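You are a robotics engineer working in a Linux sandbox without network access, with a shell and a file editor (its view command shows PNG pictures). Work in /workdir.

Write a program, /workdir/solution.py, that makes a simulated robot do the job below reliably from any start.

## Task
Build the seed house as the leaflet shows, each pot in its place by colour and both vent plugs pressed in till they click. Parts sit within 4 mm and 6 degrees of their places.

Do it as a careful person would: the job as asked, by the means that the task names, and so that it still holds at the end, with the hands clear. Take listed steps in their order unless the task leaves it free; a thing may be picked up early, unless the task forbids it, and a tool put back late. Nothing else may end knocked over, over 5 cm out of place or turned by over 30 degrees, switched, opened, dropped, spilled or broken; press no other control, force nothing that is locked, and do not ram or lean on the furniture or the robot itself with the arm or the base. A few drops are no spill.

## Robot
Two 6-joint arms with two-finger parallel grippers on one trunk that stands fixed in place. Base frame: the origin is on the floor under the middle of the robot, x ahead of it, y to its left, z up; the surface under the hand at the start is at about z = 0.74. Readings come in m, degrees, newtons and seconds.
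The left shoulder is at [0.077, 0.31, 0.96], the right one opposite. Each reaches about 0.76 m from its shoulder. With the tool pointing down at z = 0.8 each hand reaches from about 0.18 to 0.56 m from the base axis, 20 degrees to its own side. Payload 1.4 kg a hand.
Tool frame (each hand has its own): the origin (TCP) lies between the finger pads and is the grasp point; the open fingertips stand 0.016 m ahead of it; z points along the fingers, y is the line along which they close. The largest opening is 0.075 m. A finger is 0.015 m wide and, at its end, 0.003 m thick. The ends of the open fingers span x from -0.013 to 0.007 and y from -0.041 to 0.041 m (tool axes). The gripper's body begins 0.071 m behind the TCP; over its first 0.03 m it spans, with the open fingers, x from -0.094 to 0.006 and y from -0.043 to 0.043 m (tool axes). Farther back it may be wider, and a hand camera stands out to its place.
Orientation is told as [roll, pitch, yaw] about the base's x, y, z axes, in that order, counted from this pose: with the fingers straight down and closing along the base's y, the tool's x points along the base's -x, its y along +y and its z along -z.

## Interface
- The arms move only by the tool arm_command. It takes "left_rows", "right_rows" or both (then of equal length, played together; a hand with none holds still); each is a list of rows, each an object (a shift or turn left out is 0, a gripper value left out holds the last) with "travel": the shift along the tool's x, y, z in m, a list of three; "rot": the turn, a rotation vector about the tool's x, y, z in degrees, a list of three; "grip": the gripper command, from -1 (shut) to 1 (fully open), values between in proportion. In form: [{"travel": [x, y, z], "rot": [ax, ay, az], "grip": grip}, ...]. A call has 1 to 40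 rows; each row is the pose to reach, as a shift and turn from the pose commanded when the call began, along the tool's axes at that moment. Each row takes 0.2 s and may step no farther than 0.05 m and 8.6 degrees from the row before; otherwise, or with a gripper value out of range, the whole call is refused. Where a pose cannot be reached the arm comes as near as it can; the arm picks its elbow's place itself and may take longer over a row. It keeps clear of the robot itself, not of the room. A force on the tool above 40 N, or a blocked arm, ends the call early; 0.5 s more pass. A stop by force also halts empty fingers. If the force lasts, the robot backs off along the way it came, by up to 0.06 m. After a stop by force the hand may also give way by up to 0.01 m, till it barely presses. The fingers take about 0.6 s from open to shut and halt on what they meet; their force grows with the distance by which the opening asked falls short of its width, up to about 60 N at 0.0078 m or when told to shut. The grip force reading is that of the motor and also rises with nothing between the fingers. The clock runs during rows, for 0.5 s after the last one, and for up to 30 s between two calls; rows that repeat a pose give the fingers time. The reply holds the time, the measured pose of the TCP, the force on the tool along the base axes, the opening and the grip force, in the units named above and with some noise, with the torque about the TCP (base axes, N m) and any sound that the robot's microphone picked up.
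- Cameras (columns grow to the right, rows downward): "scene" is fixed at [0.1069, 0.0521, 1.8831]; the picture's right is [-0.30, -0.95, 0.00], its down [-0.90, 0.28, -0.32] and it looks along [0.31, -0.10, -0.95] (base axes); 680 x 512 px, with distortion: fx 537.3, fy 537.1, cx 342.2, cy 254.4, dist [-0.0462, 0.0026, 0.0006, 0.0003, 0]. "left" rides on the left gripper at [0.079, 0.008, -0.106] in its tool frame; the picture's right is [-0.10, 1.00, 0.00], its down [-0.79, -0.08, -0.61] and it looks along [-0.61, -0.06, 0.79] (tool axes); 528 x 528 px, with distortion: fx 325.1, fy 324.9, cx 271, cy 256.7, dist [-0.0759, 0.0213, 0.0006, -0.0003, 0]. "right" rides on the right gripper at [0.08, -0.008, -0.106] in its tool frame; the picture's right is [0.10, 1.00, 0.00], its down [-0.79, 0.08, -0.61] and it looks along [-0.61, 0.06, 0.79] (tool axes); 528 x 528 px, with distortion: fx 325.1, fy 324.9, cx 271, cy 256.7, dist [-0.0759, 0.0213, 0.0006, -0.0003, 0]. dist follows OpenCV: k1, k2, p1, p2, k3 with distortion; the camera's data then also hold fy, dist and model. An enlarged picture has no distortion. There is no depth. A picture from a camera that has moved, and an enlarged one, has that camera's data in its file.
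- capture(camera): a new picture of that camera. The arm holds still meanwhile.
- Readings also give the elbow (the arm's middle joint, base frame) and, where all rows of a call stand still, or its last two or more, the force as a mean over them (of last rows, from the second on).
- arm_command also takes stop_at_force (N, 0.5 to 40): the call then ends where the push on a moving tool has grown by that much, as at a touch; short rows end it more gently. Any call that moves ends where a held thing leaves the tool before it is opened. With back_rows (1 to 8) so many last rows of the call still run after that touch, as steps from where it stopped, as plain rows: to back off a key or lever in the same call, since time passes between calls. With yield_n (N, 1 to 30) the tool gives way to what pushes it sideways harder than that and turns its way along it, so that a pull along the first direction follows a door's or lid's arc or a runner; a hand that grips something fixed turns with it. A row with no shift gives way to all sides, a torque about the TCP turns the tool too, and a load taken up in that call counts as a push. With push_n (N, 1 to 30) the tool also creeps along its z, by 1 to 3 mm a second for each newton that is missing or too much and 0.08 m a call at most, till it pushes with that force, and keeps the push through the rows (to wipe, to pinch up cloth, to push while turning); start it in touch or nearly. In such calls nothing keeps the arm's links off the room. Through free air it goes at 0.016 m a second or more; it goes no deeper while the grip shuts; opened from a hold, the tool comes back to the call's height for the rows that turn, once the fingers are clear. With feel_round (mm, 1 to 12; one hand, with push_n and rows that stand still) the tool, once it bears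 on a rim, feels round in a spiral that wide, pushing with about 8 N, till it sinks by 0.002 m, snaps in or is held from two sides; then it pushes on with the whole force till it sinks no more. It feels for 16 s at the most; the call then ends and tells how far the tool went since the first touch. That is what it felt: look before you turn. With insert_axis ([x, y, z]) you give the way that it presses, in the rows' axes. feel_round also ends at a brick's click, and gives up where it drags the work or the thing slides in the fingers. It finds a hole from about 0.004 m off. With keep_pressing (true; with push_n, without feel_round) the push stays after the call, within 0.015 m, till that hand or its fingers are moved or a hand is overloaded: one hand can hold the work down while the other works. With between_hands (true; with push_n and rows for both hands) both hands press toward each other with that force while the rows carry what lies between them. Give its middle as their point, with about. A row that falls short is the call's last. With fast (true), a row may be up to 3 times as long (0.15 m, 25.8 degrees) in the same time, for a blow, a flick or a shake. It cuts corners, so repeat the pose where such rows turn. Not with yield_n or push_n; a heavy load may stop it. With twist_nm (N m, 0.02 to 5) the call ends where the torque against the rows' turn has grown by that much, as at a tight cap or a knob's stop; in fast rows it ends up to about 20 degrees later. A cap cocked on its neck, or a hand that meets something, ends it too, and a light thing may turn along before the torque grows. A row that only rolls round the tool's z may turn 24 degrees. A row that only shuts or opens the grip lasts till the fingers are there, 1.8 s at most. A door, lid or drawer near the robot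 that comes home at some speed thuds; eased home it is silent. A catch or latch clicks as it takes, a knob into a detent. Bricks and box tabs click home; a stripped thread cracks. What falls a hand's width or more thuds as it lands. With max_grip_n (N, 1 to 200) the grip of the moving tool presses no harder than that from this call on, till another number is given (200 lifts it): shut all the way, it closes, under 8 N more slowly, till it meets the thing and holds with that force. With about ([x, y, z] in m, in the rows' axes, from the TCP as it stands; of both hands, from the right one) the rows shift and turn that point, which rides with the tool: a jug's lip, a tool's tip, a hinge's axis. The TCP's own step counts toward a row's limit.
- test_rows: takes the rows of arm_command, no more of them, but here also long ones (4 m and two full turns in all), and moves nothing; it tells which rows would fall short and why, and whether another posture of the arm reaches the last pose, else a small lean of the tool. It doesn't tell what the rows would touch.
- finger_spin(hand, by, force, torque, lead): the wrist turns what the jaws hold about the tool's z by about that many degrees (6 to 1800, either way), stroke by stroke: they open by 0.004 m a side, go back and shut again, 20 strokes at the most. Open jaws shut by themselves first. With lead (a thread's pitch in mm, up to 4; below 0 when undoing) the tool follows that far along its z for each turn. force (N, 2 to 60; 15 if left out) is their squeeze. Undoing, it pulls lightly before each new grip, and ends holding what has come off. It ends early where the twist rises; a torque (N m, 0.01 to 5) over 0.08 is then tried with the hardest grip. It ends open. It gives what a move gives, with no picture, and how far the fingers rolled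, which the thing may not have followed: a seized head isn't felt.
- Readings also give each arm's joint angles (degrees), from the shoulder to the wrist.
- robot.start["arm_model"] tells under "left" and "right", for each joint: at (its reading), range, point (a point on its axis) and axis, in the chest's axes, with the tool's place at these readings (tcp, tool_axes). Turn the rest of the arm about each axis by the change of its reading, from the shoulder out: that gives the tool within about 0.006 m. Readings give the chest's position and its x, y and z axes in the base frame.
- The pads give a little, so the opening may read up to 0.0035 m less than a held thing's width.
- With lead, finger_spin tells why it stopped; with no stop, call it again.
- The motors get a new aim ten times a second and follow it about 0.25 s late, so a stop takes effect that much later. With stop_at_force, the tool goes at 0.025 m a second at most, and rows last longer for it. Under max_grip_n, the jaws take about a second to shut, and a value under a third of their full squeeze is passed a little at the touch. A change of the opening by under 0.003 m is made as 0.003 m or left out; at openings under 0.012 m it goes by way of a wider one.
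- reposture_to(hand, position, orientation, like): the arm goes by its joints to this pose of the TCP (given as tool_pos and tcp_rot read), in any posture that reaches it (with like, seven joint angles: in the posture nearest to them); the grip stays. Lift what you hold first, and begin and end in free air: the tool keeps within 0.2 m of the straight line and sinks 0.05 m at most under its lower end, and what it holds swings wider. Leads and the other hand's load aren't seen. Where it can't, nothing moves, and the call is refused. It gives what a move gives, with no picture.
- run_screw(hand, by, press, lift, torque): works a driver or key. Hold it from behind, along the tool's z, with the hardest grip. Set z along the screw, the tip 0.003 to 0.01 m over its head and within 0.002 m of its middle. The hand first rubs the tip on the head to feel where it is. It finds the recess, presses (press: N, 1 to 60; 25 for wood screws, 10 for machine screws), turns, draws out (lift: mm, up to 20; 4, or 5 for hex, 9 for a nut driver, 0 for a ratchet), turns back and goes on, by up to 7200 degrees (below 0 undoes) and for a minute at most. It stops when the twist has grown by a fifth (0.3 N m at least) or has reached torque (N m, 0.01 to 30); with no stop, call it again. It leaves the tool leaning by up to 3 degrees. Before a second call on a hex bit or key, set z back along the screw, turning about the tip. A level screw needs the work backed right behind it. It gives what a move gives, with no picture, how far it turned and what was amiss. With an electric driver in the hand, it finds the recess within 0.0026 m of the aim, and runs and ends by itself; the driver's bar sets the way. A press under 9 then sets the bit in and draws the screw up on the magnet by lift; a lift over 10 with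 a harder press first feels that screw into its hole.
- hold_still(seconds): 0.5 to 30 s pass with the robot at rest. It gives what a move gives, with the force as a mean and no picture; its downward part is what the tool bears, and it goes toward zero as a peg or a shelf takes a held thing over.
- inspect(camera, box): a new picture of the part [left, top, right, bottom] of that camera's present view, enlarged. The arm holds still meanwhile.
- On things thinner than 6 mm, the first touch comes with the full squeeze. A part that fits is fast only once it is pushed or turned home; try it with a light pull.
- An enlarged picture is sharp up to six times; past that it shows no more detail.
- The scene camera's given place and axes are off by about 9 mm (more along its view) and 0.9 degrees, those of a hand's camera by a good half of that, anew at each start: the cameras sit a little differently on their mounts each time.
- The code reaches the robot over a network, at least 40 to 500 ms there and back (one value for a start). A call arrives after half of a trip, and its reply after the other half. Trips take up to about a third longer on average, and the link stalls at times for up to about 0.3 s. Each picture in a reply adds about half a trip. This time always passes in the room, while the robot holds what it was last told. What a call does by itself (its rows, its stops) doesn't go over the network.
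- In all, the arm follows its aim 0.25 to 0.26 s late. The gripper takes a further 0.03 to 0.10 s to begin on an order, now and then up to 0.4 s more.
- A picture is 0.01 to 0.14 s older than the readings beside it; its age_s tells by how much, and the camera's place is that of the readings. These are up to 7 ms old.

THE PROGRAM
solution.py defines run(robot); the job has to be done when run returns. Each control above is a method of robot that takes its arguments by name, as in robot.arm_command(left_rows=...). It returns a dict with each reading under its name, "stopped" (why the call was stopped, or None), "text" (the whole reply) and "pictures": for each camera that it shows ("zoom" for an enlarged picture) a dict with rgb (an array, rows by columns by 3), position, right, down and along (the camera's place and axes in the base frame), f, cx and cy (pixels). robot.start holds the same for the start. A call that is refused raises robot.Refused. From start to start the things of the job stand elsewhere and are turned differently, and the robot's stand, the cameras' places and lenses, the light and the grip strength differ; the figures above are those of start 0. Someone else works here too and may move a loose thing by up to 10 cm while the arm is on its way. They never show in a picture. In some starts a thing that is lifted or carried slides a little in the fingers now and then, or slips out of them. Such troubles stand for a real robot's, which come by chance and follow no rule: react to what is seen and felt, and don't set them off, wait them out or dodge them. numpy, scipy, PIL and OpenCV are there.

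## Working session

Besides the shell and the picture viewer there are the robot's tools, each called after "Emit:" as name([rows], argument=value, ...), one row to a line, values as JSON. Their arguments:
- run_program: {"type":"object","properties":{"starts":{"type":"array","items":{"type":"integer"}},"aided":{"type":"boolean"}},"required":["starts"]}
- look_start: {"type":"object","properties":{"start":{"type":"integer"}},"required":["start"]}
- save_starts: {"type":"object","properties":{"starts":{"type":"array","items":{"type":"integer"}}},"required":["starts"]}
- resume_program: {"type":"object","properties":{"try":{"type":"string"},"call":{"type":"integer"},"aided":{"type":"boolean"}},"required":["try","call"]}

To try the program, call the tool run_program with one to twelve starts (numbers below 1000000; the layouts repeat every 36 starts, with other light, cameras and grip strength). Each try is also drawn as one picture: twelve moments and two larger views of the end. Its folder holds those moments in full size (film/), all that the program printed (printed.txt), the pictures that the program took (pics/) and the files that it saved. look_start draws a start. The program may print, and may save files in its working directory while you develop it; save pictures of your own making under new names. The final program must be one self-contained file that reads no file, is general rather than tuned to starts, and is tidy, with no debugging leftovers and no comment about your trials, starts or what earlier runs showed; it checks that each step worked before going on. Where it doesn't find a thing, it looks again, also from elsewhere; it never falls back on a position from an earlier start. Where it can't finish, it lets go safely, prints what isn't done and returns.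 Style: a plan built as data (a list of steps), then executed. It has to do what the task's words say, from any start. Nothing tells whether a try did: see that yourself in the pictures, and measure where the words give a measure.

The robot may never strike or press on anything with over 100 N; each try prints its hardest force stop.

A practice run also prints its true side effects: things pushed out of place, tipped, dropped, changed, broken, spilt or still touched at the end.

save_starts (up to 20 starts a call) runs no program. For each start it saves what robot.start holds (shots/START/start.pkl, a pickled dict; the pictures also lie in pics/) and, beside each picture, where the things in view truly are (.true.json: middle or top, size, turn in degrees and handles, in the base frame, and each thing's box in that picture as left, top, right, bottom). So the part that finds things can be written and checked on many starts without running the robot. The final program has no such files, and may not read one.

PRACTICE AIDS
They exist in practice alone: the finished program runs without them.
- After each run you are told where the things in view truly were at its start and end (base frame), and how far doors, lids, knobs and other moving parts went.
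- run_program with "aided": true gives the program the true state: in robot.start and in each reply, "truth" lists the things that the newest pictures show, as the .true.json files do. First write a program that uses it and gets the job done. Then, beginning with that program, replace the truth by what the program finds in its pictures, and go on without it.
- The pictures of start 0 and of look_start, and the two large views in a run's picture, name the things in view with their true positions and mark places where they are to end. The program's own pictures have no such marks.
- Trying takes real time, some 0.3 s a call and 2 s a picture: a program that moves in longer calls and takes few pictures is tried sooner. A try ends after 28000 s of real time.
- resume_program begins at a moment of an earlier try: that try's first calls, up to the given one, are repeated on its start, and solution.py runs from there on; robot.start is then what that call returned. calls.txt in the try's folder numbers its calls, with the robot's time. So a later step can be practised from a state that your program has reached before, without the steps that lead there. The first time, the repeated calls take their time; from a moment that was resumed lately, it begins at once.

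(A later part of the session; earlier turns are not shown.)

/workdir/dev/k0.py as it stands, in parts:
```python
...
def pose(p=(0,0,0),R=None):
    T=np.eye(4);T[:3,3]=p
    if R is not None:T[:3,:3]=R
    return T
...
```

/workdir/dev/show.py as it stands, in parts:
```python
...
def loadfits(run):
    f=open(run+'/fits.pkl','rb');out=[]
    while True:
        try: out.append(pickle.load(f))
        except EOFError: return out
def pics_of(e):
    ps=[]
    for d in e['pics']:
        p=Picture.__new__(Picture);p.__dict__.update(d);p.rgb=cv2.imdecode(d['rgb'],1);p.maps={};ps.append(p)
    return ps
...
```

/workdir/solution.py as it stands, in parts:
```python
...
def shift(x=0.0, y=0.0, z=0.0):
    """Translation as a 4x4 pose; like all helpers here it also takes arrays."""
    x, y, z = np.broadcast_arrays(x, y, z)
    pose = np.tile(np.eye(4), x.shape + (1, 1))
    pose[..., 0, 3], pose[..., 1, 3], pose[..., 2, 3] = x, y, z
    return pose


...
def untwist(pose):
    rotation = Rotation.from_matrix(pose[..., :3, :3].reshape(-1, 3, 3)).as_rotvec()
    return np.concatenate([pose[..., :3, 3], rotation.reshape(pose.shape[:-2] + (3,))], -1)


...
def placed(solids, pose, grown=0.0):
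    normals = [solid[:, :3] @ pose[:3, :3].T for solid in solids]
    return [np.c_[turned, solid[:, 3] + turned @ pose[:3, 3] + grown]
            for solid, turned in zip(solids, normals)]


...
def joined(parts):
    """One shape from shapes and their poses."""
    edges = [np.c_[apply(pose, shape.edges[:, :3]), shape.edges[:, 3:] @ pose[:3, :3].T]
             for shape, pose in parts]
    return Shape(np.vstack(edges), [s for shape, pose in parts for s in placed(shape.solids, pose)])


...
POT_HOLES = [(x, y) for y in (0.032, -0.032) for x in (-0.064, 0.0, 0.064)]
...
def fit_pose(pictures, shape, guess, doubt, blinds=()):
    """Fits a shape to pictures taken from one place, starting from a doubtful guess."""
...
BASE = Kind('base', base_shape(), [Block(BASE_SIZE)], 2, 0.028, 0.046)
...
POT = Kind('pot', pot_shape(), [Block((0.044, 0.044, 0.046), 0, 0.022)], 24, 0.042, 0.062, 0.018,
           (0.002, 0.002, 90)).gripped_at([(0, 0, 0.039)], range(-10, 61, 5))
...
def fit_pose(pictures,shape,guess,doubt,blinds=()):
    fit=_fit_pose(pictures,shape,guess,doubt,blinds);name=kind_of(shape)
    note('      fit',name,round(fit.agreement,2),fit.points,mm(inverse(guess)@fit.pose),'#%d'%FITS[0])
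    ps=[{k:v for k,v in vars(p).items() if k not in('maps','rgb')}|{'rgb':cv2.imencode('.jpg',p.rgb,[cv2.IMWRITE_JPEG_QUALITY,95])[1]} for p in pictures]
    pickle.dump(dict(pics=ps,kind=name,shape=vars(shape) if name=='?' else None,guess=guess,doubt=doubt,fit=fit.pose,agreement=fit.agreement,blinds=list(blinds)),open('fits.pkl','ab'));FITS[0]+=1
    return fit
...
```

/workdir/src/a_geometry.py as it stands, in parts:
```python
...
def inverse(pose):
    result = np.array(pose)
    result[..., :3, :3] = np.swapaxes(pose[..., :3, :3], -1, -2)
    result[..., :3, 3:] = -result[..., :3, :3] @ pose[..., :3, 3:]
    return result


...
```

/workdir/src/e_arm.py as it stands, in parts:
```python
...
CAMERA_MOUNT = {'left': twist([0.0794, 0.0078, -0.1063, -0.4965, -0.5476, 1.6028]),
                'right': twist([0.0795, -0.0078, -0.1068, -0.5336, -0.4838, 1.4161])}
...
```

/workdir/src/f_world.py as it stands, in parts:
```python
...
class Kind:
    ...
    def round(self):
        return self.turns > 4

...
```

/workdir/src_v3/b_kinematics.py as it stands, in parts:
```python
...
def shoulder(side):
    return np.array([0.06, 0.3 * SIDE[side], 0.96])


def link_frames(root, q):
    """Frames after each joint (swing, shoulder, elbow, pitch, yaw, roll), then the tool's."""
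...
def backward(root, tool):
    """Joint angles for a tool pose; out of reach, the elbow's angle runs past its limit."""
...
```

View /workdir/runs/033_start7/film.png

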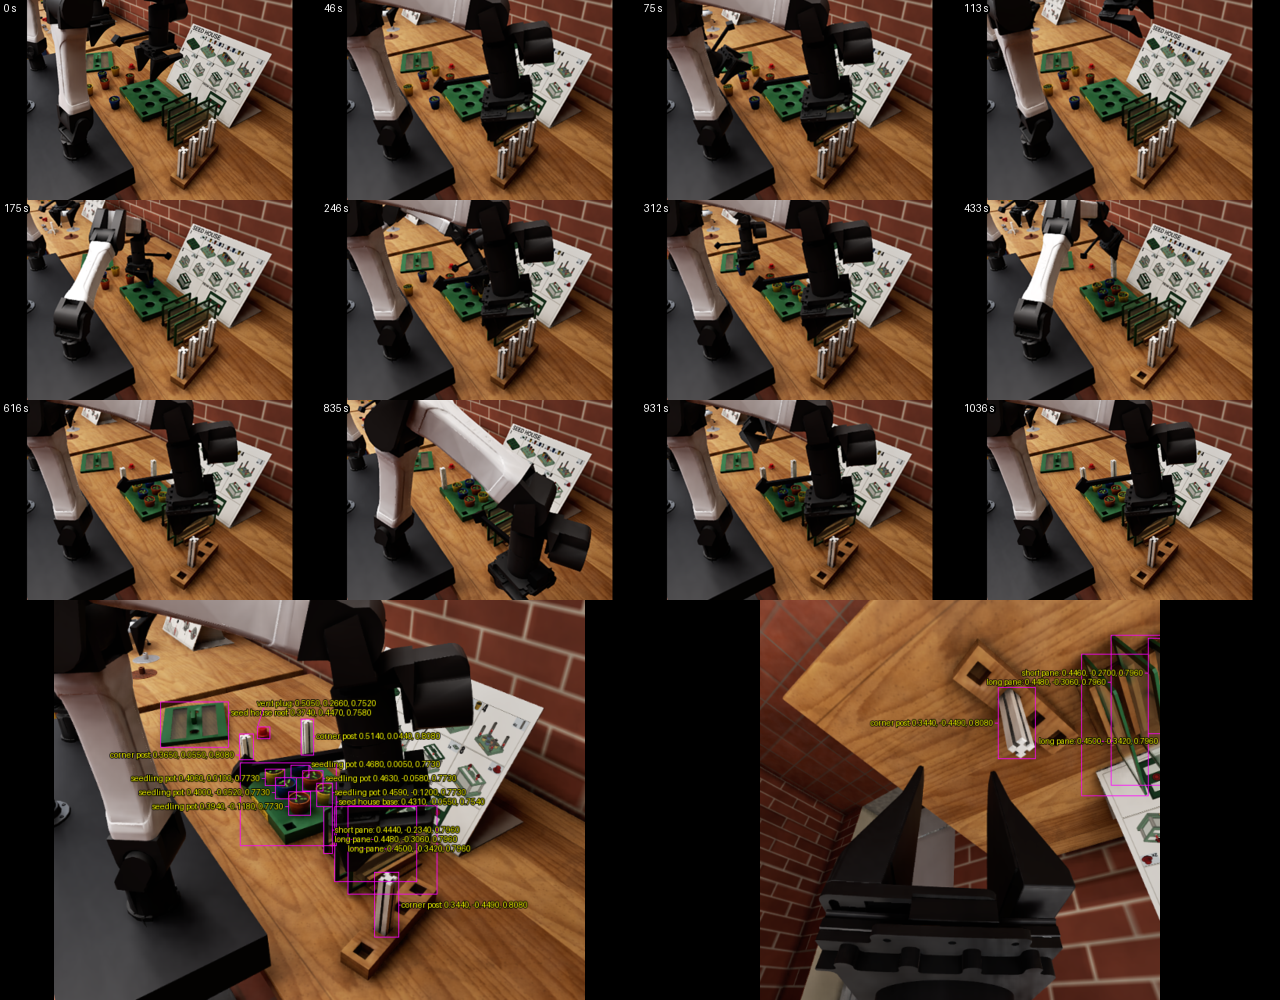

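```bash
cd /workdir; grep -n "fit post" runs/033_start7/trace.txt | cut -c1-100 | head -40; python3 dev/show.py runs/033_start7 117 117c 117r
```

```text
186: 181       fit post 0.36 73 [-5.8  0.4 -0.9  0.  -0.1 -0.4] #117
276: 193       fit post 0.82 148 [-3.2 -0.6  0.   0.2  0.8  3. ] #203
278: 197       fit post 0.8 148 [ 1.3 -0.1  0.3 -0.6 -0.2 -0.5] #204
279: 199       fit post 0.83 149 [-0.1 -1.2 -1.1 -1.2  0.1  0.5] #205
282: 203       fit post 0.83 149 [-0.1 -0.1 -0.  -0.1  0.  -0.2] #207
286: 205       fit post 0.8 132 [-0.1 -0.2  0.1 -0.2  0.  -0.3] #209
289: 223       fit post 0.85 149 [-0.4  0.3 -0.   0.3  0.2  0.1] #211
292: 238       fit post 0.82 149 [-0.1 -0.1 -0.1 -0.   0.1  0.5] #213
296: 240       fit post 0.79 132 [-0.1  0.   0.   0.   0.  -0.1] #215
299: 242       fit post 0.79 149 [-0.   0.  -0.   0.1 -0.  -0.2] #217
303: 244       fit post 0.76 133 [0.  0.2 0.6 0.  0.  0.5] #219
308: 248       fit post 0.82 148 [-0.3  0.4  2.6 -0.8 -0.   0.1] #222
312: 250       fit post 0.84 98 [-2.9 -0.4 -1.2 -0.3 -0.   0.3] #223
314: 254       fit post 0.83 98 [ 1.4 -1.6 -0.7 -0.8  0.1  0.3] #224
315: 256       fit post 0.8 150 [ 0.  -0.1  0.   0.  -0.  -0.7] #225
318: 259       fit post 0.79 150 [-0.  -0.   0.1 -0.1 -0.1  0.6] #227
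322: 261       fit post 0.75 129 [ 0.4 -0.   0.5  0.1  0.  -0.9] #229
327: 265       fit post 0.92 152 [-0.2 -0.3  2.5 -0.1 -1.4 -0. ] #232
331: 267       fit post 0.66 152 [-3.5 -1.8 -1.4 -0.5  0.1  0.2] #233
333: 271       fit post 0.74 149 [ 1.1 -1.3 -0.1 -0.3 -0.  -0.2] #234
334: 273       fit post 0.87 142 [-0.4 -0.   0.8 -0.   0.9 -0.5] #235
337: 277       fit post 0.84 143 [-0.   0.1  0.2  0.  -0.1  0.2] #237
341: 279       fit post 0.95 128 [ 1.   0.1 -1.   0.1 -1.1 -0. ] #239
346: 283       fit post 0.95 153 [-0.2  0.2  0.4 -0.1 -0.6  0.3] #242
350: 285       fit post 0.24 169 [ 21.8 -13.7   0.8   0.1   0.3  -1. ] #243
648: 326       fit post 0.15 176 [-34.   13.8  -0.6   0.3  -0.4   0.1] #536
893: 358       fit post 0.2 167 [-12.5 -14.3   0.5   0.2  -0.2  -1.4] #776
1327: 410       fit post 0.14 242 [16.6 15.7  1.4 -0.1  1.   1.5] #1205
```

View /workdir/pics/a.png

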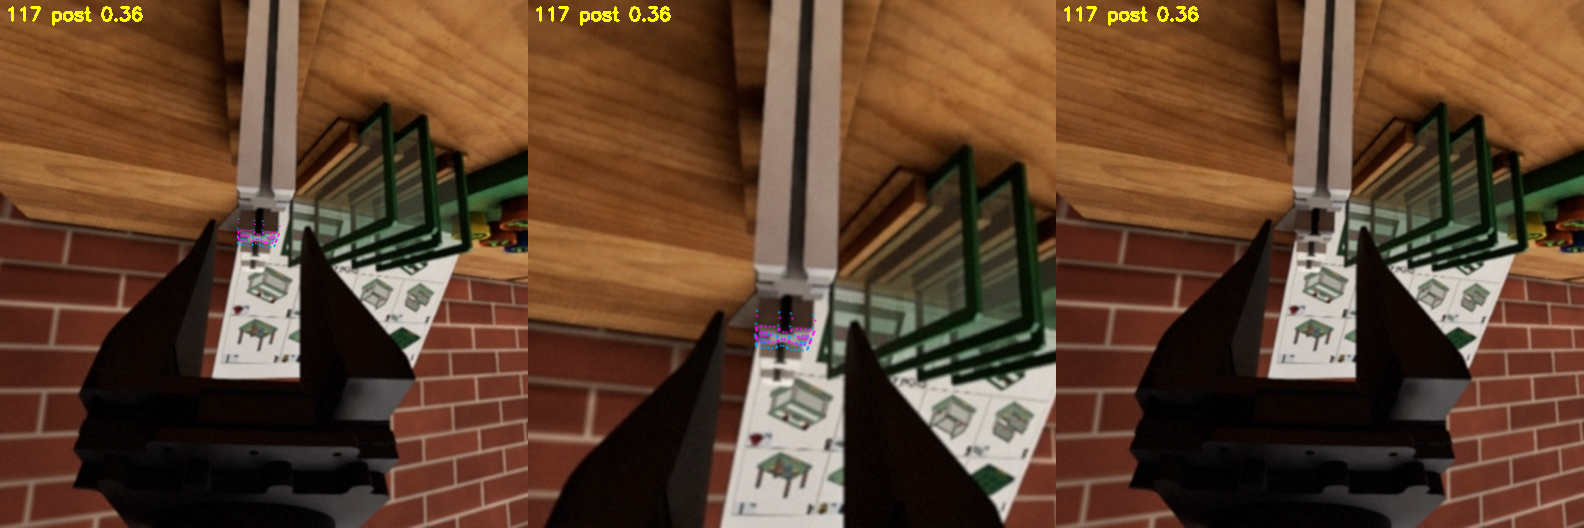

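```bash
cd /workdir; grep -v " fit \|STATE" runs/033_start20/trace.txt | cut -c1-150 | awk '/posts/{f=1} f' | head -100
```

```text
 166 STEP stand the posts in their sockets cpu 40
 166 TAKE post right cost 0.24 lean 50 [ 0.47 -0.28] -> [0.47 0.16 0.75]
 171   closed 0.0192 off [-1.8  0.   0.9 -0.2  0.1 -0.1]
 175    obs [ 4.8 -5.5 10.2 -1.  -1.   0.3] new [0.8 0.2 1. ] miss [ 6.9 -7.9  0.2] 
 193    obs [ 2.9 -2.4  7.5  1.   0.8 -0.2] new [0.  0.2 0. ] miss [ 4.4 -4.2 -0.1] 
 196    obs [-4.   2.2  7.9  1.7  1.7 -0.2] new [-0.9  0.  -1. ] miss [-2.4  0.3 -0.1] 
 206    obs [-2.7  1.6  4.8  1.7  1.6 -0.3] new [-0.2  0.1 -0.1] miss [-1.7  0.5 -0.2] 
 207    dip [-12.3, -10.4, -0.8]
 208    obs [-0.5  0.3 -3.2  1.2  0.9 -0.2] new [0.7 0.  1.1] miss [-1.2  1.1 -0.1] IN
 209   let go [-6.9, -5.5, 0.5] [-0.2  1.2 -0.9  0.7  0.6 -0.2]
 212   SEATED post [ 0.2 -0.1 -0.4 -0.1  1.   1.2]
 212 TAKE post right cost 0.08 lean 30 [ 0.61 -0.34] -> [0.47 0.01 0.75]
 216   closed 0.0192 off [ 2.7 -0.  -1.   0.1 -0.3 -0.1]
 220    obs [ 1.8  1.6 13.6  0.5 -1.  -0.7] new [-0.5  0.1 -0.3] miss [ 5.7  4.9 -0.5] 
 224    obs [-0.7 -0.5  5.3 -0.1  0.6 -0.3] new [-0.1  0.1 -0.1] miss [ 0.8  0.8 -0.2] 
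 225    dip [-9.7, -8.7, -1.9]
 226    obs [ 0.1  0.3 -7.8  0.7 -1.2 -0.2] new [0.8 0.1 0. ] miss [-2.3 -1.6 -0.1] IN
 227   let go [6.2, 5.1, 1.4] [ 0.3 -0.8  1.  -0.8 -0.4 -0.2]
 230   SEATED post [-0.   0.4  1.8 -0.2  0.3  0.8]
 230 TAKE post right cost 0.04 lean 20 [ 0.56 -0.32] -> [0.26 0.15 0.75]
 234   closed 0.0192 off [-3.4  0.   4.1 -0.   0.7  0.1]
 239    obs [ 8.7 -2.5 13.3 -0.7  0.   0.6] new [-2.   0.  -0.6] miss [13.4 -4.7  0.4] 
 242    obs [-3.6  1.   9.3  0.7  1.3 -0.2] new [0.  0.1 0.1] miss [-0.4 -0.4 -0.1] 
 243    dip [-3.8, -5.9, 2.7]
 244    obs [-2.5  0.2  4.2  0.4  0.7 -0.2] new [0. 0. 0.] miss [-1.  -0.5 -0.2] 
 247    obs [-2.5  0.6  7.5  0.5  0.8  0.1] new [0.  0.  0.1] miss [ 0.2 -0.6  0. ] 
 248    dip [-2.8, -6.5, 2.9]
 249    obs [-1.4 -0.2  4.2  0.3  0.   0.1] new [0.3 0.1 0.4] miss [ 0.1 -0.9  0.1] 
 251    obs [-0.5  0.3  4.8  0.1  1.  -0.1] new [-0.3 -0.  -0.4] miss [ 1.2 -0.5 -0.1] 
 252    dip [-3.3, -8.0, 2.8]
 253    obs [-0.8  0.3  4.   0.1  0.8  0. ] new [-0.  0.  0.] miss [ 0.7 -0.4  0. ] 
 257    obs [-2.7 -0.3  7.8  0.   0.4  0. ] new [0.3 0.  0.3] miss [ 0.  -1.6  0. ] 
 259    obs [-2.9  0.6  6.9  0.4  0.6  0.1] new [-0.2 -0.  -0.3] miss [-0.5 -0.4  0. ] 
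 260    dip [-0.4, -0.9, 4.1]
 261    obs [-3.4  0.6  4.4  0.1  0.4  0.2] new [-0. -0.  0.] miss [-1.8 -0.1  0.1] 
 279    obs [-1.9  0.6  4.9  0.3  0.5 -0.2] new [-0.   0.  -0.1] miss [-0.2 -0.1 -0.1] 
 280    dip [-4.2, -7.7, 3.4]
 281    obs [-2.2  0.5  4.4  0.3 -0.1 -0.2] new [0.3 0.1 0.3] miss [-0.6 -0.2 -0.1] 
 283    obs [-1.4  1.1  4.8  0.2  0.8  0.1] new [-0.3 -0.  -0.4] miss [0.3 0.3 0.1] 
 284    dip [-3.3, -5.3, 2.5]
 285    obs [-2.1  0.8  3.6  0.2  0.2  0.1] new [0.3 0.  0.4] miss [-0.8  0.2  0.1] 
 290    obs [-0.9  0.9  4.6  0.2  0.8 -0. ] new [-0.3 -0.  -0.4] miss [ 0.7  0.1 -0. ] 
 291    dip [-3.6, -8.2, 2.6]
 292    obs [-1.1  0.7  3.9  0.1  0.2 -0.1] new [0.3 0.  0.3] miss [ 0.3  0.  -0.1] 
 302    obs [-0.7  1.1  4.9  0.3  1.8  0. ] new [-0.2 -0.  -0.3] miss [ 1.1  0.3 -0. ] 
 303    dip [-0.4, -0.5, 3.8]
 304    obs [-1.1  0.8  3.6  0.2  1.6  0.1] new [0.  0.  0.1] miss [0.2 0.2 0.1] 
 306    obs [-2.8 -1.4  7.3  0.   0.6  0.5] new [-0.  -0.1 -0.1] miss [-0.2 -2.6  0.3] 
 309    obs [-1.8  2.2  8.9  0.7 -0.1 -0.1] new [0.3 0.1 0.2] miss [ 1.3  0.8 -0.1] 
 310    dip [-2.6, -5.1, 4.0]
 311    obs [-2.1  0.3  3.4  0.3 -0.4  0.2] new [-0.3 -0.  -0.3] miss [-0.9 -0.3  0.1] 
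 313    obs [-1.4  1.2  5.3  0.1  0.7 -0.1] new [0.  0.  0.1] miss [ 0.5  0.3 -0.1] 
 314    dip [-4.4, -8.8, 2.5]
 315    obs [-1.3  0.8  3.6 -0.2  0.1  0.1] new [-0. -0. -0.] miss [-0.1  0.2  0.1] 
 321    obs [-1.8 -0.2  7.7 -0.3  0.8 -0.1] new [0.1 0.  0.1] miss [ 0.9 -1.5 -0. ] 
 326    obs [-1.9  0.8  6.1 -0.2  0.5 -0.2] new [0. 0. 0.] miss [ 0.2 -0.1 -0.2] 
 327   TROUBLE the post does not go in
 331    obs [10.4 -0.5 13.2 -0.3 -1.1  0. ] new [ 0.1 -0.   0. ] miss [15.1 -2.6  0. ] 
 340    obs [-2.1  0.3  5.9  0.1  0.8  0.6] new [0. 0. 0.] miss [-0.  -0.6  0.4] 
 341    dip [-2.3, -4.5, 4.0]
 342    obs [-1.7 -0.1  4.5 -0.1  0.1  0.4] new [0.3 0.1 0.4] miss [-0.1 -0.8  0.3] 
 351    obs [-1.1  0.4  5.5  0.1  0.8 -0.1] new [-0.3 -0.  -0.5] miss [ 0.8 -0.5 -0.1] 
 352    dip [-4.3, -7.9, 1.1]
 353    obs [-1.7  0.1  3.9 -0.   0.4 -0. ] new [-0. -0. -0.] miss [-0.4 -0.5 -0. ] 
 355    obs [-0.9  0.3  5.2  0.1  0.4 -0.2] new [-0. -0. -0.] miss [ 0.9 -0.5 -0.1] 
 356    dip [-2.1, -5.7, 3.4]
 357    obs [-2.   0.2  3.5 -0.1  0.   0.1] new [ 0. -0.  0.] miss [-0.7 -0.4  0.1] 
 370    obs [-1.7  0.6  6.   0.2  1.  -0.3] new [-0.   0.  -0.1] miss [ 0.5 -0.3 -0.2] 
 371    dip [-4.5, -5.9, 2.2]
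 372    obs [-1.1 -0.2  3.7  0.1  0.7 -0.1] new [ 0.1 -0.   0.1] miss [ 0.2 -0.8 -0.1] 
 380    obs [-1.6 -0.   8.6  0.1  0.9  0.1] new [-0.1 -0.  -0.1] miss [ 1.5 -1.4  0.1] 
 383    obs [-2.9  2.2  9.1  0.3  0.8  0. ] new [-0.  0. -0.] miss [0.2 0.7 0. ] 
 384    dip [-2.8, -2.5, 4.4]
 385    obs [-3.1  1.4  2.8  0.1  0.1 -0.1] new [0. 0. 0.] miss [-2.1  0.9 -0.1] 
 393    obs [-0.5  0.7  8.  -0.1  0.6  0.2] new [ 0.1 -0.   0.1] miss [ 2.4 -0.6  0.1] 
 396    obs [-2.1  0.5  6.2 -0.1  0.9  0.3] new [-0.  0. -0.] miss [ 0.1 -0.5  0.2] 
 397    dip [-3.9, -9.4, 2.0]
 398    obs [-2.2  0.3  3.6 -0.3  0.5  0.2] new [0.1 0.1 0.1] miss [-0.9 -0.3  0.1] 
 402    obs [-1.4 -0.9  5.3 -0.   0.5 -0.1] new [-0.1 -0.  -0.1] miss [ 0.5 -1.7 -0.1] 
 405    obs [-2.4  0.   5.4  0.3  0.5  0.7] new [0. 0. 0.] miss [-0.5 -0.8  0.5] 
 406    dip [-3.2, -7.2, 3.1]
 407    obs [-3.  -0.3  4.1  0.2  0.1  1. ] new [-0.  -0.  -0.1] miss [-1.5 -1.   0.7] 
 410    obs [-1.5  1.   6.5  0.3  0.5 -0.2] new [0.  0.1 0. ] miss [ 0.8 -0.  -0.2] 
 411    dip [0.7, 2.9, 6.3]
 412    obs [-1.4  0.4  3.6  0.3  0.4 -0.2] new [-0.  0.  0.] miss [-0.1 -0.1 -0.1] 
 419    obs [-1.5  0.7  7.2 -0.1  0.9  0.2] new [ 0. -0.  0.] miss [ 1.1 -0.4  0.1] 
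 420    dip [-4.8, -9.6, 1.9]
 421    obs [-1.9 -0.2  3.3 -0.4  0.3  0.2] new [0. 0. 0.] miss [-0.7 -0.8  0.2] 
 431    obs [-0.2  0.6  5.8  0.4  0.9 -0.3] new [-0.   0.  -0.1] miss [ 1.9 -0.3 -0.2] 
 433    obs [-2.1  1.4  5.8  0.5  1.1 -0.2] new [-0.  -0.  -0.1] miss [-0.   0.5 -0.1] 
 434    dip [-6.6, -11.3, 1.6]
 435    obs [-2.5  1.   3.2  0.3  0.7 -0.1] new [0.  0.  0.1] miss [-1.4  0.5 -0.1] 
 436   TROUBLE the post does not go in
 440    obs [10.9 -0.9 16.  -0.2 -0.7  0.4] new [ 0.  -0.1 -0. ] miss [16.6 -3.5  0.3] 
 443    obs [-3.9  1.   7.5  0.7  1.  -0.2] new [-0.   0.1  0. ] miss [-1.2 -0.2 -0.1] 
 444    dip [-4.2, -7.3, 2.6]
 445    obs [-3.2  0.4  4.2  0.4  0.4 -0.1] new [ 0.  -0.   0.1] miss [-1.7 -0.3 -0.1] 
 451    obs [-0.8 -0.2  4.4  0.2  0.5  0.3] new [ 0. -0.  0.] miss [ 0.8 -0.9  0.2] 
 452    dip [0.5, 0.5, 4.3]
 453    obs [-1.2 -0.3  3.7  0.   0.1  0.3] new [-0.  -0.  -0.1] miss [ 0.2 -0.9  0.2] 
```

View /workdir/runs/033_start20/film.png

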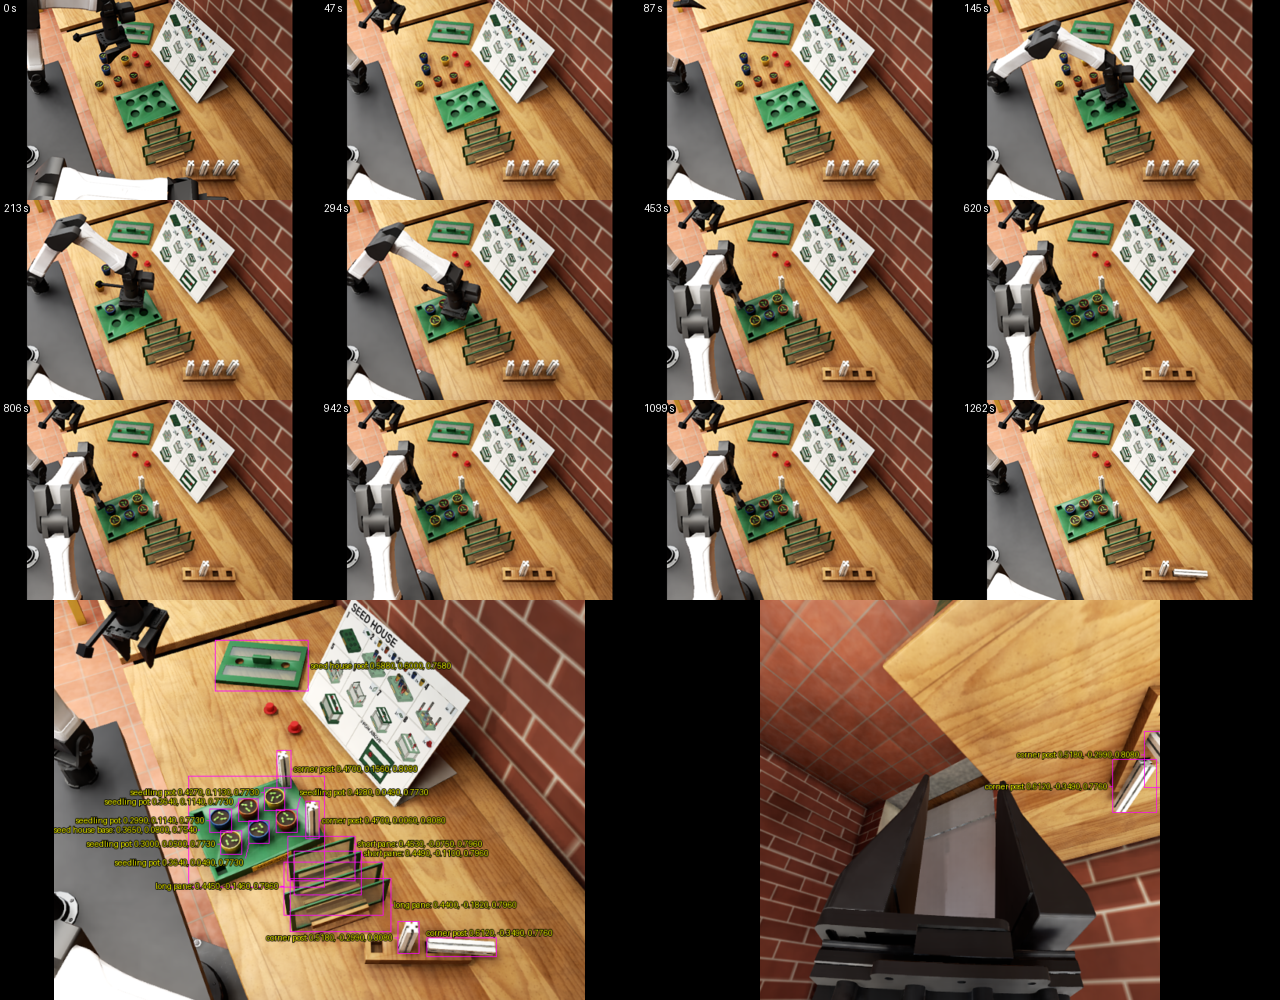

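```bash
cd /workdir; sed -n 240,246p runs/033_start20/calls.txt | cut -c1-600; grep -n "  ! " runs/033_start20/trace.txt | head; grep " 244 \| 242 " runs/033_start20/trace.txt; ls runs/033_start20/film; ls runs/033_start20/pics | sed -n 1,5p
```

```text
240 455.6 s arm_command
241 456.7 s arm_command
242 456.8 s capture
243 458.4 s arm_command
244 458.5 s capture
245 460.4 s arm_command
246 461.4 s arm_command
 242       fit post 0.88 147 [ 0.   0.1  0.1  0.   0.1 -0.1] #136
 242       fit base 0.88 50 [-0.9  7.3  0.8  0.2  0.  -0.1] #137
 242    obs [-3.6  1.   9.3  0.7  1.3 -0.2] new [0.  0.1 0.1] miss [-0.4 -0.4 -0.1] 
 244       fit post 0.84 146 [ 0.   0.   0.   0.   0.  -0.1] #138
 244       fit base 0.87 47 [-1.5  7.   0.7  0.2  0.  -0.1] #139
 244    obs [-2.5  0.2  4.2  0.4  0.7 -0.2] new [0. 0. 0.] miss [-1.  -0.5 -0.2] 
00_0s.png
01_47s.png
02_87s.png
03_145s.png
04_213s.png
05_294s.png
06_453s.png
07_620s.png
08_806s.png
09_942s.png
10_1099s.png
11_1262s.png
000_left.json
000_left.png
000_right.json
000_right.png
000_scene.json
```

```bash
cd /workdir; python3 dev/show.py runs/033_start20 139 138 139r; cat > /tmp/a.py <<'E'
exec(open('/workdir/dev/show.py').read().split("if __name__")[0])
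F=loadfits('runs/033_start20')
for i in (137,139):
    p=pics_of(F[i])[0];T=p.pose@inverse(CAMERA_MOUNT['right']);q=backward(shoulder('right'),T);print(T[:3],q)
    fr=link_frames(shoulder('right'),q);print([f[:3,3].round(3) for f in fr])
E
python3 /tmp/a.py
```

```text
[[ 0.007 -1.     0.016  0.255]
 [-0.934 -0.001  0.357  0.156]
 [-0.357 -0.017 -0.934  0.874]] [ 66.353  44.123  67.659  48.589   7.407 -22.625]
[array([ 0.06, -0.3 ,  0.96]), array([ 0.068, -0.282,  0.96 ]), array([ 0.142, -0.113,  1.15 ]), array([0.242, 0.115, 1.114]), array([0.252, 0.138, 1.045]), array([0.252, 0.138, 1.045]), array([0.255, 0.156, 0.874])]
[[ 0.007 -1.     0.01   0.254]
 [-0.938 -0.003  0.347  0.156]
 [-0.347 -0.012 -0.938  0.868]] [ 66.42   44.906  67.41   48.757   7.446 -22.617]
[array([ 0.06, -0.3 ,  0.96]), array([ 0.068, -0.282,  0.96 ]), array([ 0.143, -0.111,  1.147]), array([0.242, 0.118, 1.109]), array([0.252, 0.14 , 1.039]), array([0.252, 0.14 , 1.039]), array([0.254, 0.156, 0.868])]
```

View /workdir/pics/a.png

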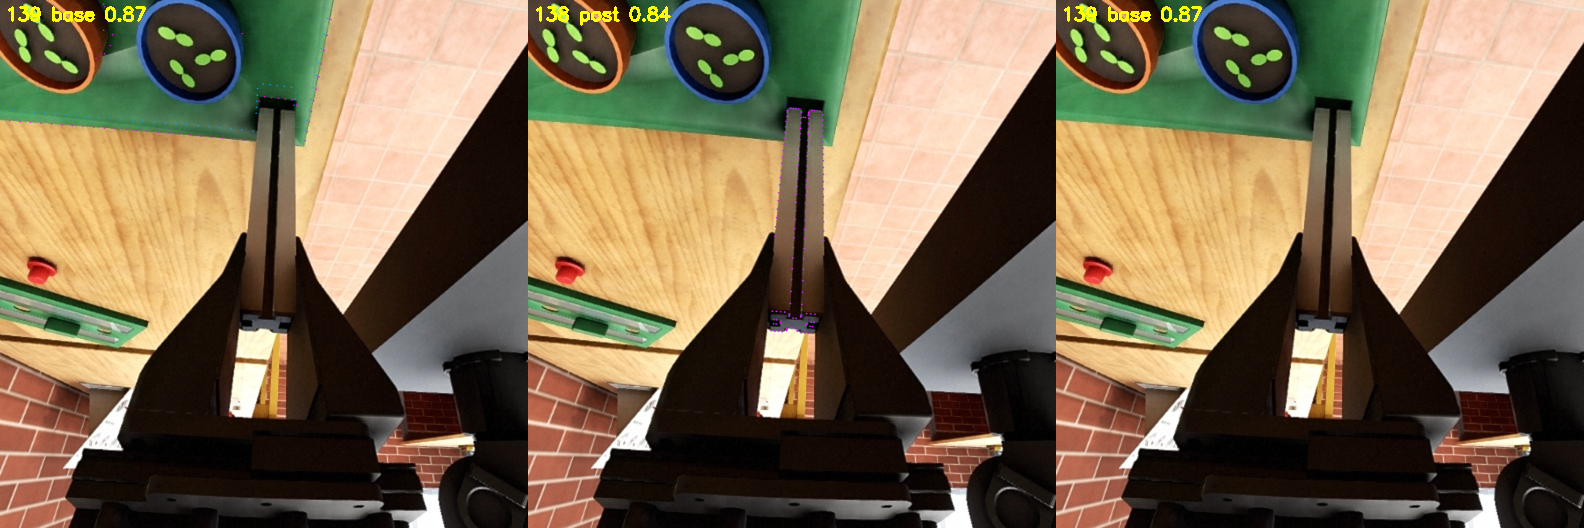

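```bash
cd /workdir; for s in 0 7 20; do ls -l --time-style=full-iso runs/033_start$s/{solution.py,trace.txt,s55.pkl,film.png,calls.txt} 2>/dev/null | cut -c24-; ls runs/033_start$s/pics/*.png | wc -l; done; ls -l --time-style=full-iso runs/033_start0/pics | sed -n '2p;$p'; ls -l --time-style=full-iso runs/033_start7/pics | sed -n '2p;$p';  ls -l --time-style=full-iso runs/033_start20/pics | sed -n '2p;$p'; ls -l --time-style=full-iso runs/032*/trace.txt runs/032*/film.png | cut -c24-
cat > /tmp/a.py <<'E'
exec(open('/workdir/dev/show.py').read().split("if __name__")[0])
F=loadfits('runs/033_start20')
house=joined([(BASE.shape,shift())]+[(POT.shape,shift(x,y,0.010)) for x,y in POT_HOLES])
for i,e in enumerate(F):
    if e['kind']=='base' and 110<i<160:
        ps=pics_of(e)
        pots=[s for x,y in POT_HOLES for s in placed(POT.shape.solids,e['guess']@shift(x,y,.01),0.001)]
        bl=[b for b in e['blinds'] if not any(b.shape==s.shape and np.abs(b-s).max()<0.004 for s in pots)]
        f=fit_pose(ps,house,e['guess'],e['doubt'],bl)
        print(i,len(e['blinds']),len(bl),np.sqrt(np.diag(e['doubt']))[:3]*1000,round(e['agreement'],2),untwist(inverse(e['guess'])@e['fit'])[:3]*1000,round(f.agreement,2),f.points,untwist(inverse(e['guess'])@f.pose)[:3]*1000)
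E
python3 /tmp/a.py
```

```text
t   10682 1970-01-01 00:00:00.000000000 +0000 runs/033_start0/calls.txt
t 1577121 1970-01-01 00:00:00.000000000 +0000 runs/033_start0/film.png
t  101119 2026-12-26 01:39:42.753235565 +0000 runs/033_start0/solution.py
t   27272 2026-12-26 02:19:14.243083713 +0000 runs/033_start0/trace.txt
179
t    9128 1970-01-01 00:00:00.000000000 +0000 runs/033_start7/calls.txt
t 1571481 1970-01-01 00:00:00.000000000 +0000 runs/033_start7/film.png
t   25216 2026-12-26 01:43:42.064800421 +0000 runs/033_start7/s55.pkl
t  101119 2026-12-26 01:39:41.303742991 +0000 runs/033_start7/solution.py
t   85268 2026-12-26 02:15:11.196602080 +0000 runs/033_start7/trace.txt
148
t   23988 1970-01-01 00:00:00.000000000 +0000 runs/033_start20/calls.txt
t 1792851 1970-01-01 00:00:00.000000000 +0000 runs/033_start20/film.png
t  101119 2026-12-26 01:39:41.399636815 +0000 runs/033_start20/solution.py
t   59933 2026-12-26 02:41:38.896660109 +0000 runs/033_start20/trace.txt
284
-rw-r--r-- 1 agent agent    275 1970-01-01 00:00:00.000000000 +0000 000_left.json
-rw-r--r-- 1 agent agent 418399 1970-01-01 00:00:00.000000000 +0000 521_zoom.png
-rw-r--r-- 1 agent agent    279 1970-01-01 00:00:00.000000000 +0000 000_left.json
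-rw-r--r-- 1 agent agent 360137 1970-01-01 00:00:00.000000000 +0000 462_right.png
-rw-r--r-- 1 agent agent    278 1970-01-01 00:00:00.000000000 +0000 000_left.json
-rw-r--r-- 1 agent agent 409847 1970-01-01 00:00:00.000000000 +0000 997_right.png
t 1693984 1970-01-01 00:00:00.000000000 +0000 runs/032_start24/film.png
t    2864 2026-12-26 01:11:22.060462128 +0000 runs/032_start24/trace.txt
t 1562682 1970-01-01 00:00:00.000000000 +0000 runs/032_start25/film.png
t    2800 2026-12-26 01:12:17.979774441 +0000 runs/032_start25/trace.txt
t 1676808 1970-01-01 00:00:00.000000000 +0000 runs/032_start26/film.png
t    2743 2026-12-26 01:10:56.358012906 +0000 runs/032_start26/trace.txt
t 1642709 1970-01-01 00:00:00.000000000 +0000 runs/032_start27/film.png
t    2813 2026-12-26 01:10:39.158180481 +0000 runs/032_start27/trace.txt
t 1739499 1970-01-01 00:00:00.000000000 +0000 runs/032_start28/film.png
t    3325 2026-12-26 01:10:43.524180491 +0000 runs/032_start28/trace.txt
t 1556606 1970-01-01 00:00:00.000000000 +0000 runs/032_start29/film.png
t    2995 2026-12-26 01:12:21.864358789 +0000 runs/032_start29/trace.txt
t 1646474 1970-01-01 00:00:00.000000000 +0000 runs/032_start30/film.png
t    2621 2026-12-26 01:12:04.118179877 +0000 runs/032_start30/trace.txt
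t 1599346 1970-01-01 00:00:00.000000000 +0000 runs/032_start31/film.png
t    6655 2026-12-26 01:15:46.164471781 +0000 runs/032_start31/trace.txt
t 1607028 1970-01-01 00:00:00.000000000 +0000 runs/032_start32/film.png
t    2988 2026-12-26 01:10:41.767760496 +0000 runs/032_start32/trace.txt
t 1609733 1970-01-01 00:00:00.000000000 +0000 runs/032_start33/film.png
t    2993 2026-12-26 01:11:37.159222984 +0000 runs/032_start33/trace.txt
t 1792731 1970-01-01 00:00:00.000000000 +0000 runs/032_start34/film.png
t    2745 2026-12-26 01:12:21.976197243 +0000 runs/032_start34/trace.txt
t 1489324 1970-01-01 00:00:00.000000000 +0000 runs/032_start35/film.png
t    3009 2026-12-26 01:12:28.227863420 +0000 runs/032_start35/trace.txt
111 65 65 [3.461 3.219 1.362] 0.83 [-0.077  2.867  0.994] 0.92 65 [-1.174  3.677  0.579]
113 65 65 [3.473 3.223 1.352] 0.86 [1.555 3.679 0.883] 0.58 65 [1.214 4.774 0.526]
115 65 65 [3.477 3.225 1.361] 0.91 [0.435 2.676 0.843] 0.98 53 [-0.086  3.073  0.521]
117 65 65 [3.478 3.225 1.355] 1.0 [0.823 1.937 1.257] 0.61 44 [1.624 3.706 0.365]
119 65 65 [3.455 3.217 1.359] 0.76 [0.135 2.354 0.698] 0.81 37 [-0.023  2.391  0.789]
120 65 65 [3.434 3.213 1.304] 0.63 [0.682 3.046 0.655] 0.57 58 [0.713 2.78  0.619]
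125 65 65 [3.356 3.257 1.129] 0.85 [-0.233 -0.041 -0.336] 0.85 39 [-0.494 -0.441 -0.042]
127 65 65 [3.336 3.24  1.128] 0.76 [ 0.14   0.523 -0.383] 0.73 44 [ 0.068 -0.287 -0.286]
129 65 65 [3.33  3.23  1.125] 0.76 [-1.958  0.527 -0.386] 0.85 41 [-1.345  1.2   -0.989]
130 65 65 [3.354 3.248 1.099] 0.8 [ 0.826  1.213 -0.161] 0.83 41 [ 0.815  1.237 -0.176]
135 65 65 [3.379 3.272 1.113] 0.69 [-1.242  7.318  1.693] 0.9 170 [-1.627  6.798  2.529]
137 65 65 [3.405 3.271 1.127] 0.88 [-0.89   7.3    0.843] 0.84 116 [-0.848  6.173  2.3  ]
139 65 65 [3.388 3.266 1.128] 0.87 [-1.501  6.962  0.666] 0.94 141 [-1.537  5.665  2.521]
141 65 65 [3.385 3.268 1.128] 0.9 [-0.575  7.84   1.108] 0.7 107 [0.141 8.584 0.067]
143 65 65 [3.384 3.266 1.128] 0.9 [-1.409  6.765  1.104] 0.94 142 [-1.496  5.79   2.535]
145 65 65 [3.382 3.269 1.125] 0.9 [-1.366  8.156  1.248] 0.94 143 [-1.308  6.344  3.516]
147 65 65 [3.385 3.265 1.125] 0.85 [-1.493  7.324  0.752] 0.93 144 [-1.392  6.046  2.517]
149 65 65 [3.419 3.274 1.131] 0.98 [0.125 7.416 0.432] 0.73 103 [0.312 6.961 0.905]
151 65 65 [3.411 3.271 1.13 ] 0.9 [0.277 6.96  0.89 ] 0.74 112 [0.314 6.484 1.489]
153 65 65 [3.407 3.268 1.133] 0.88 [-0.78   6.885  0.656] 0.92 133 [-0.76   5.473  2.578]
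155 65 65 [3.406 3.269 1.129] 0.9 [-0.858  7.594  0.802] 0.92 136 [-0.87   5.783  3.168]
157 65 65 [3.407 3.269 1.13 ] 0.85 [-0.895  6.694  0.829] 0.96 136 [-0.984  5.431  2.649]
159 65 65 [3.383 3.269 1.127] 0.92 [-0.815  8.449  1.152] 0.85 141 [-0.84   6.654  3.375]
```

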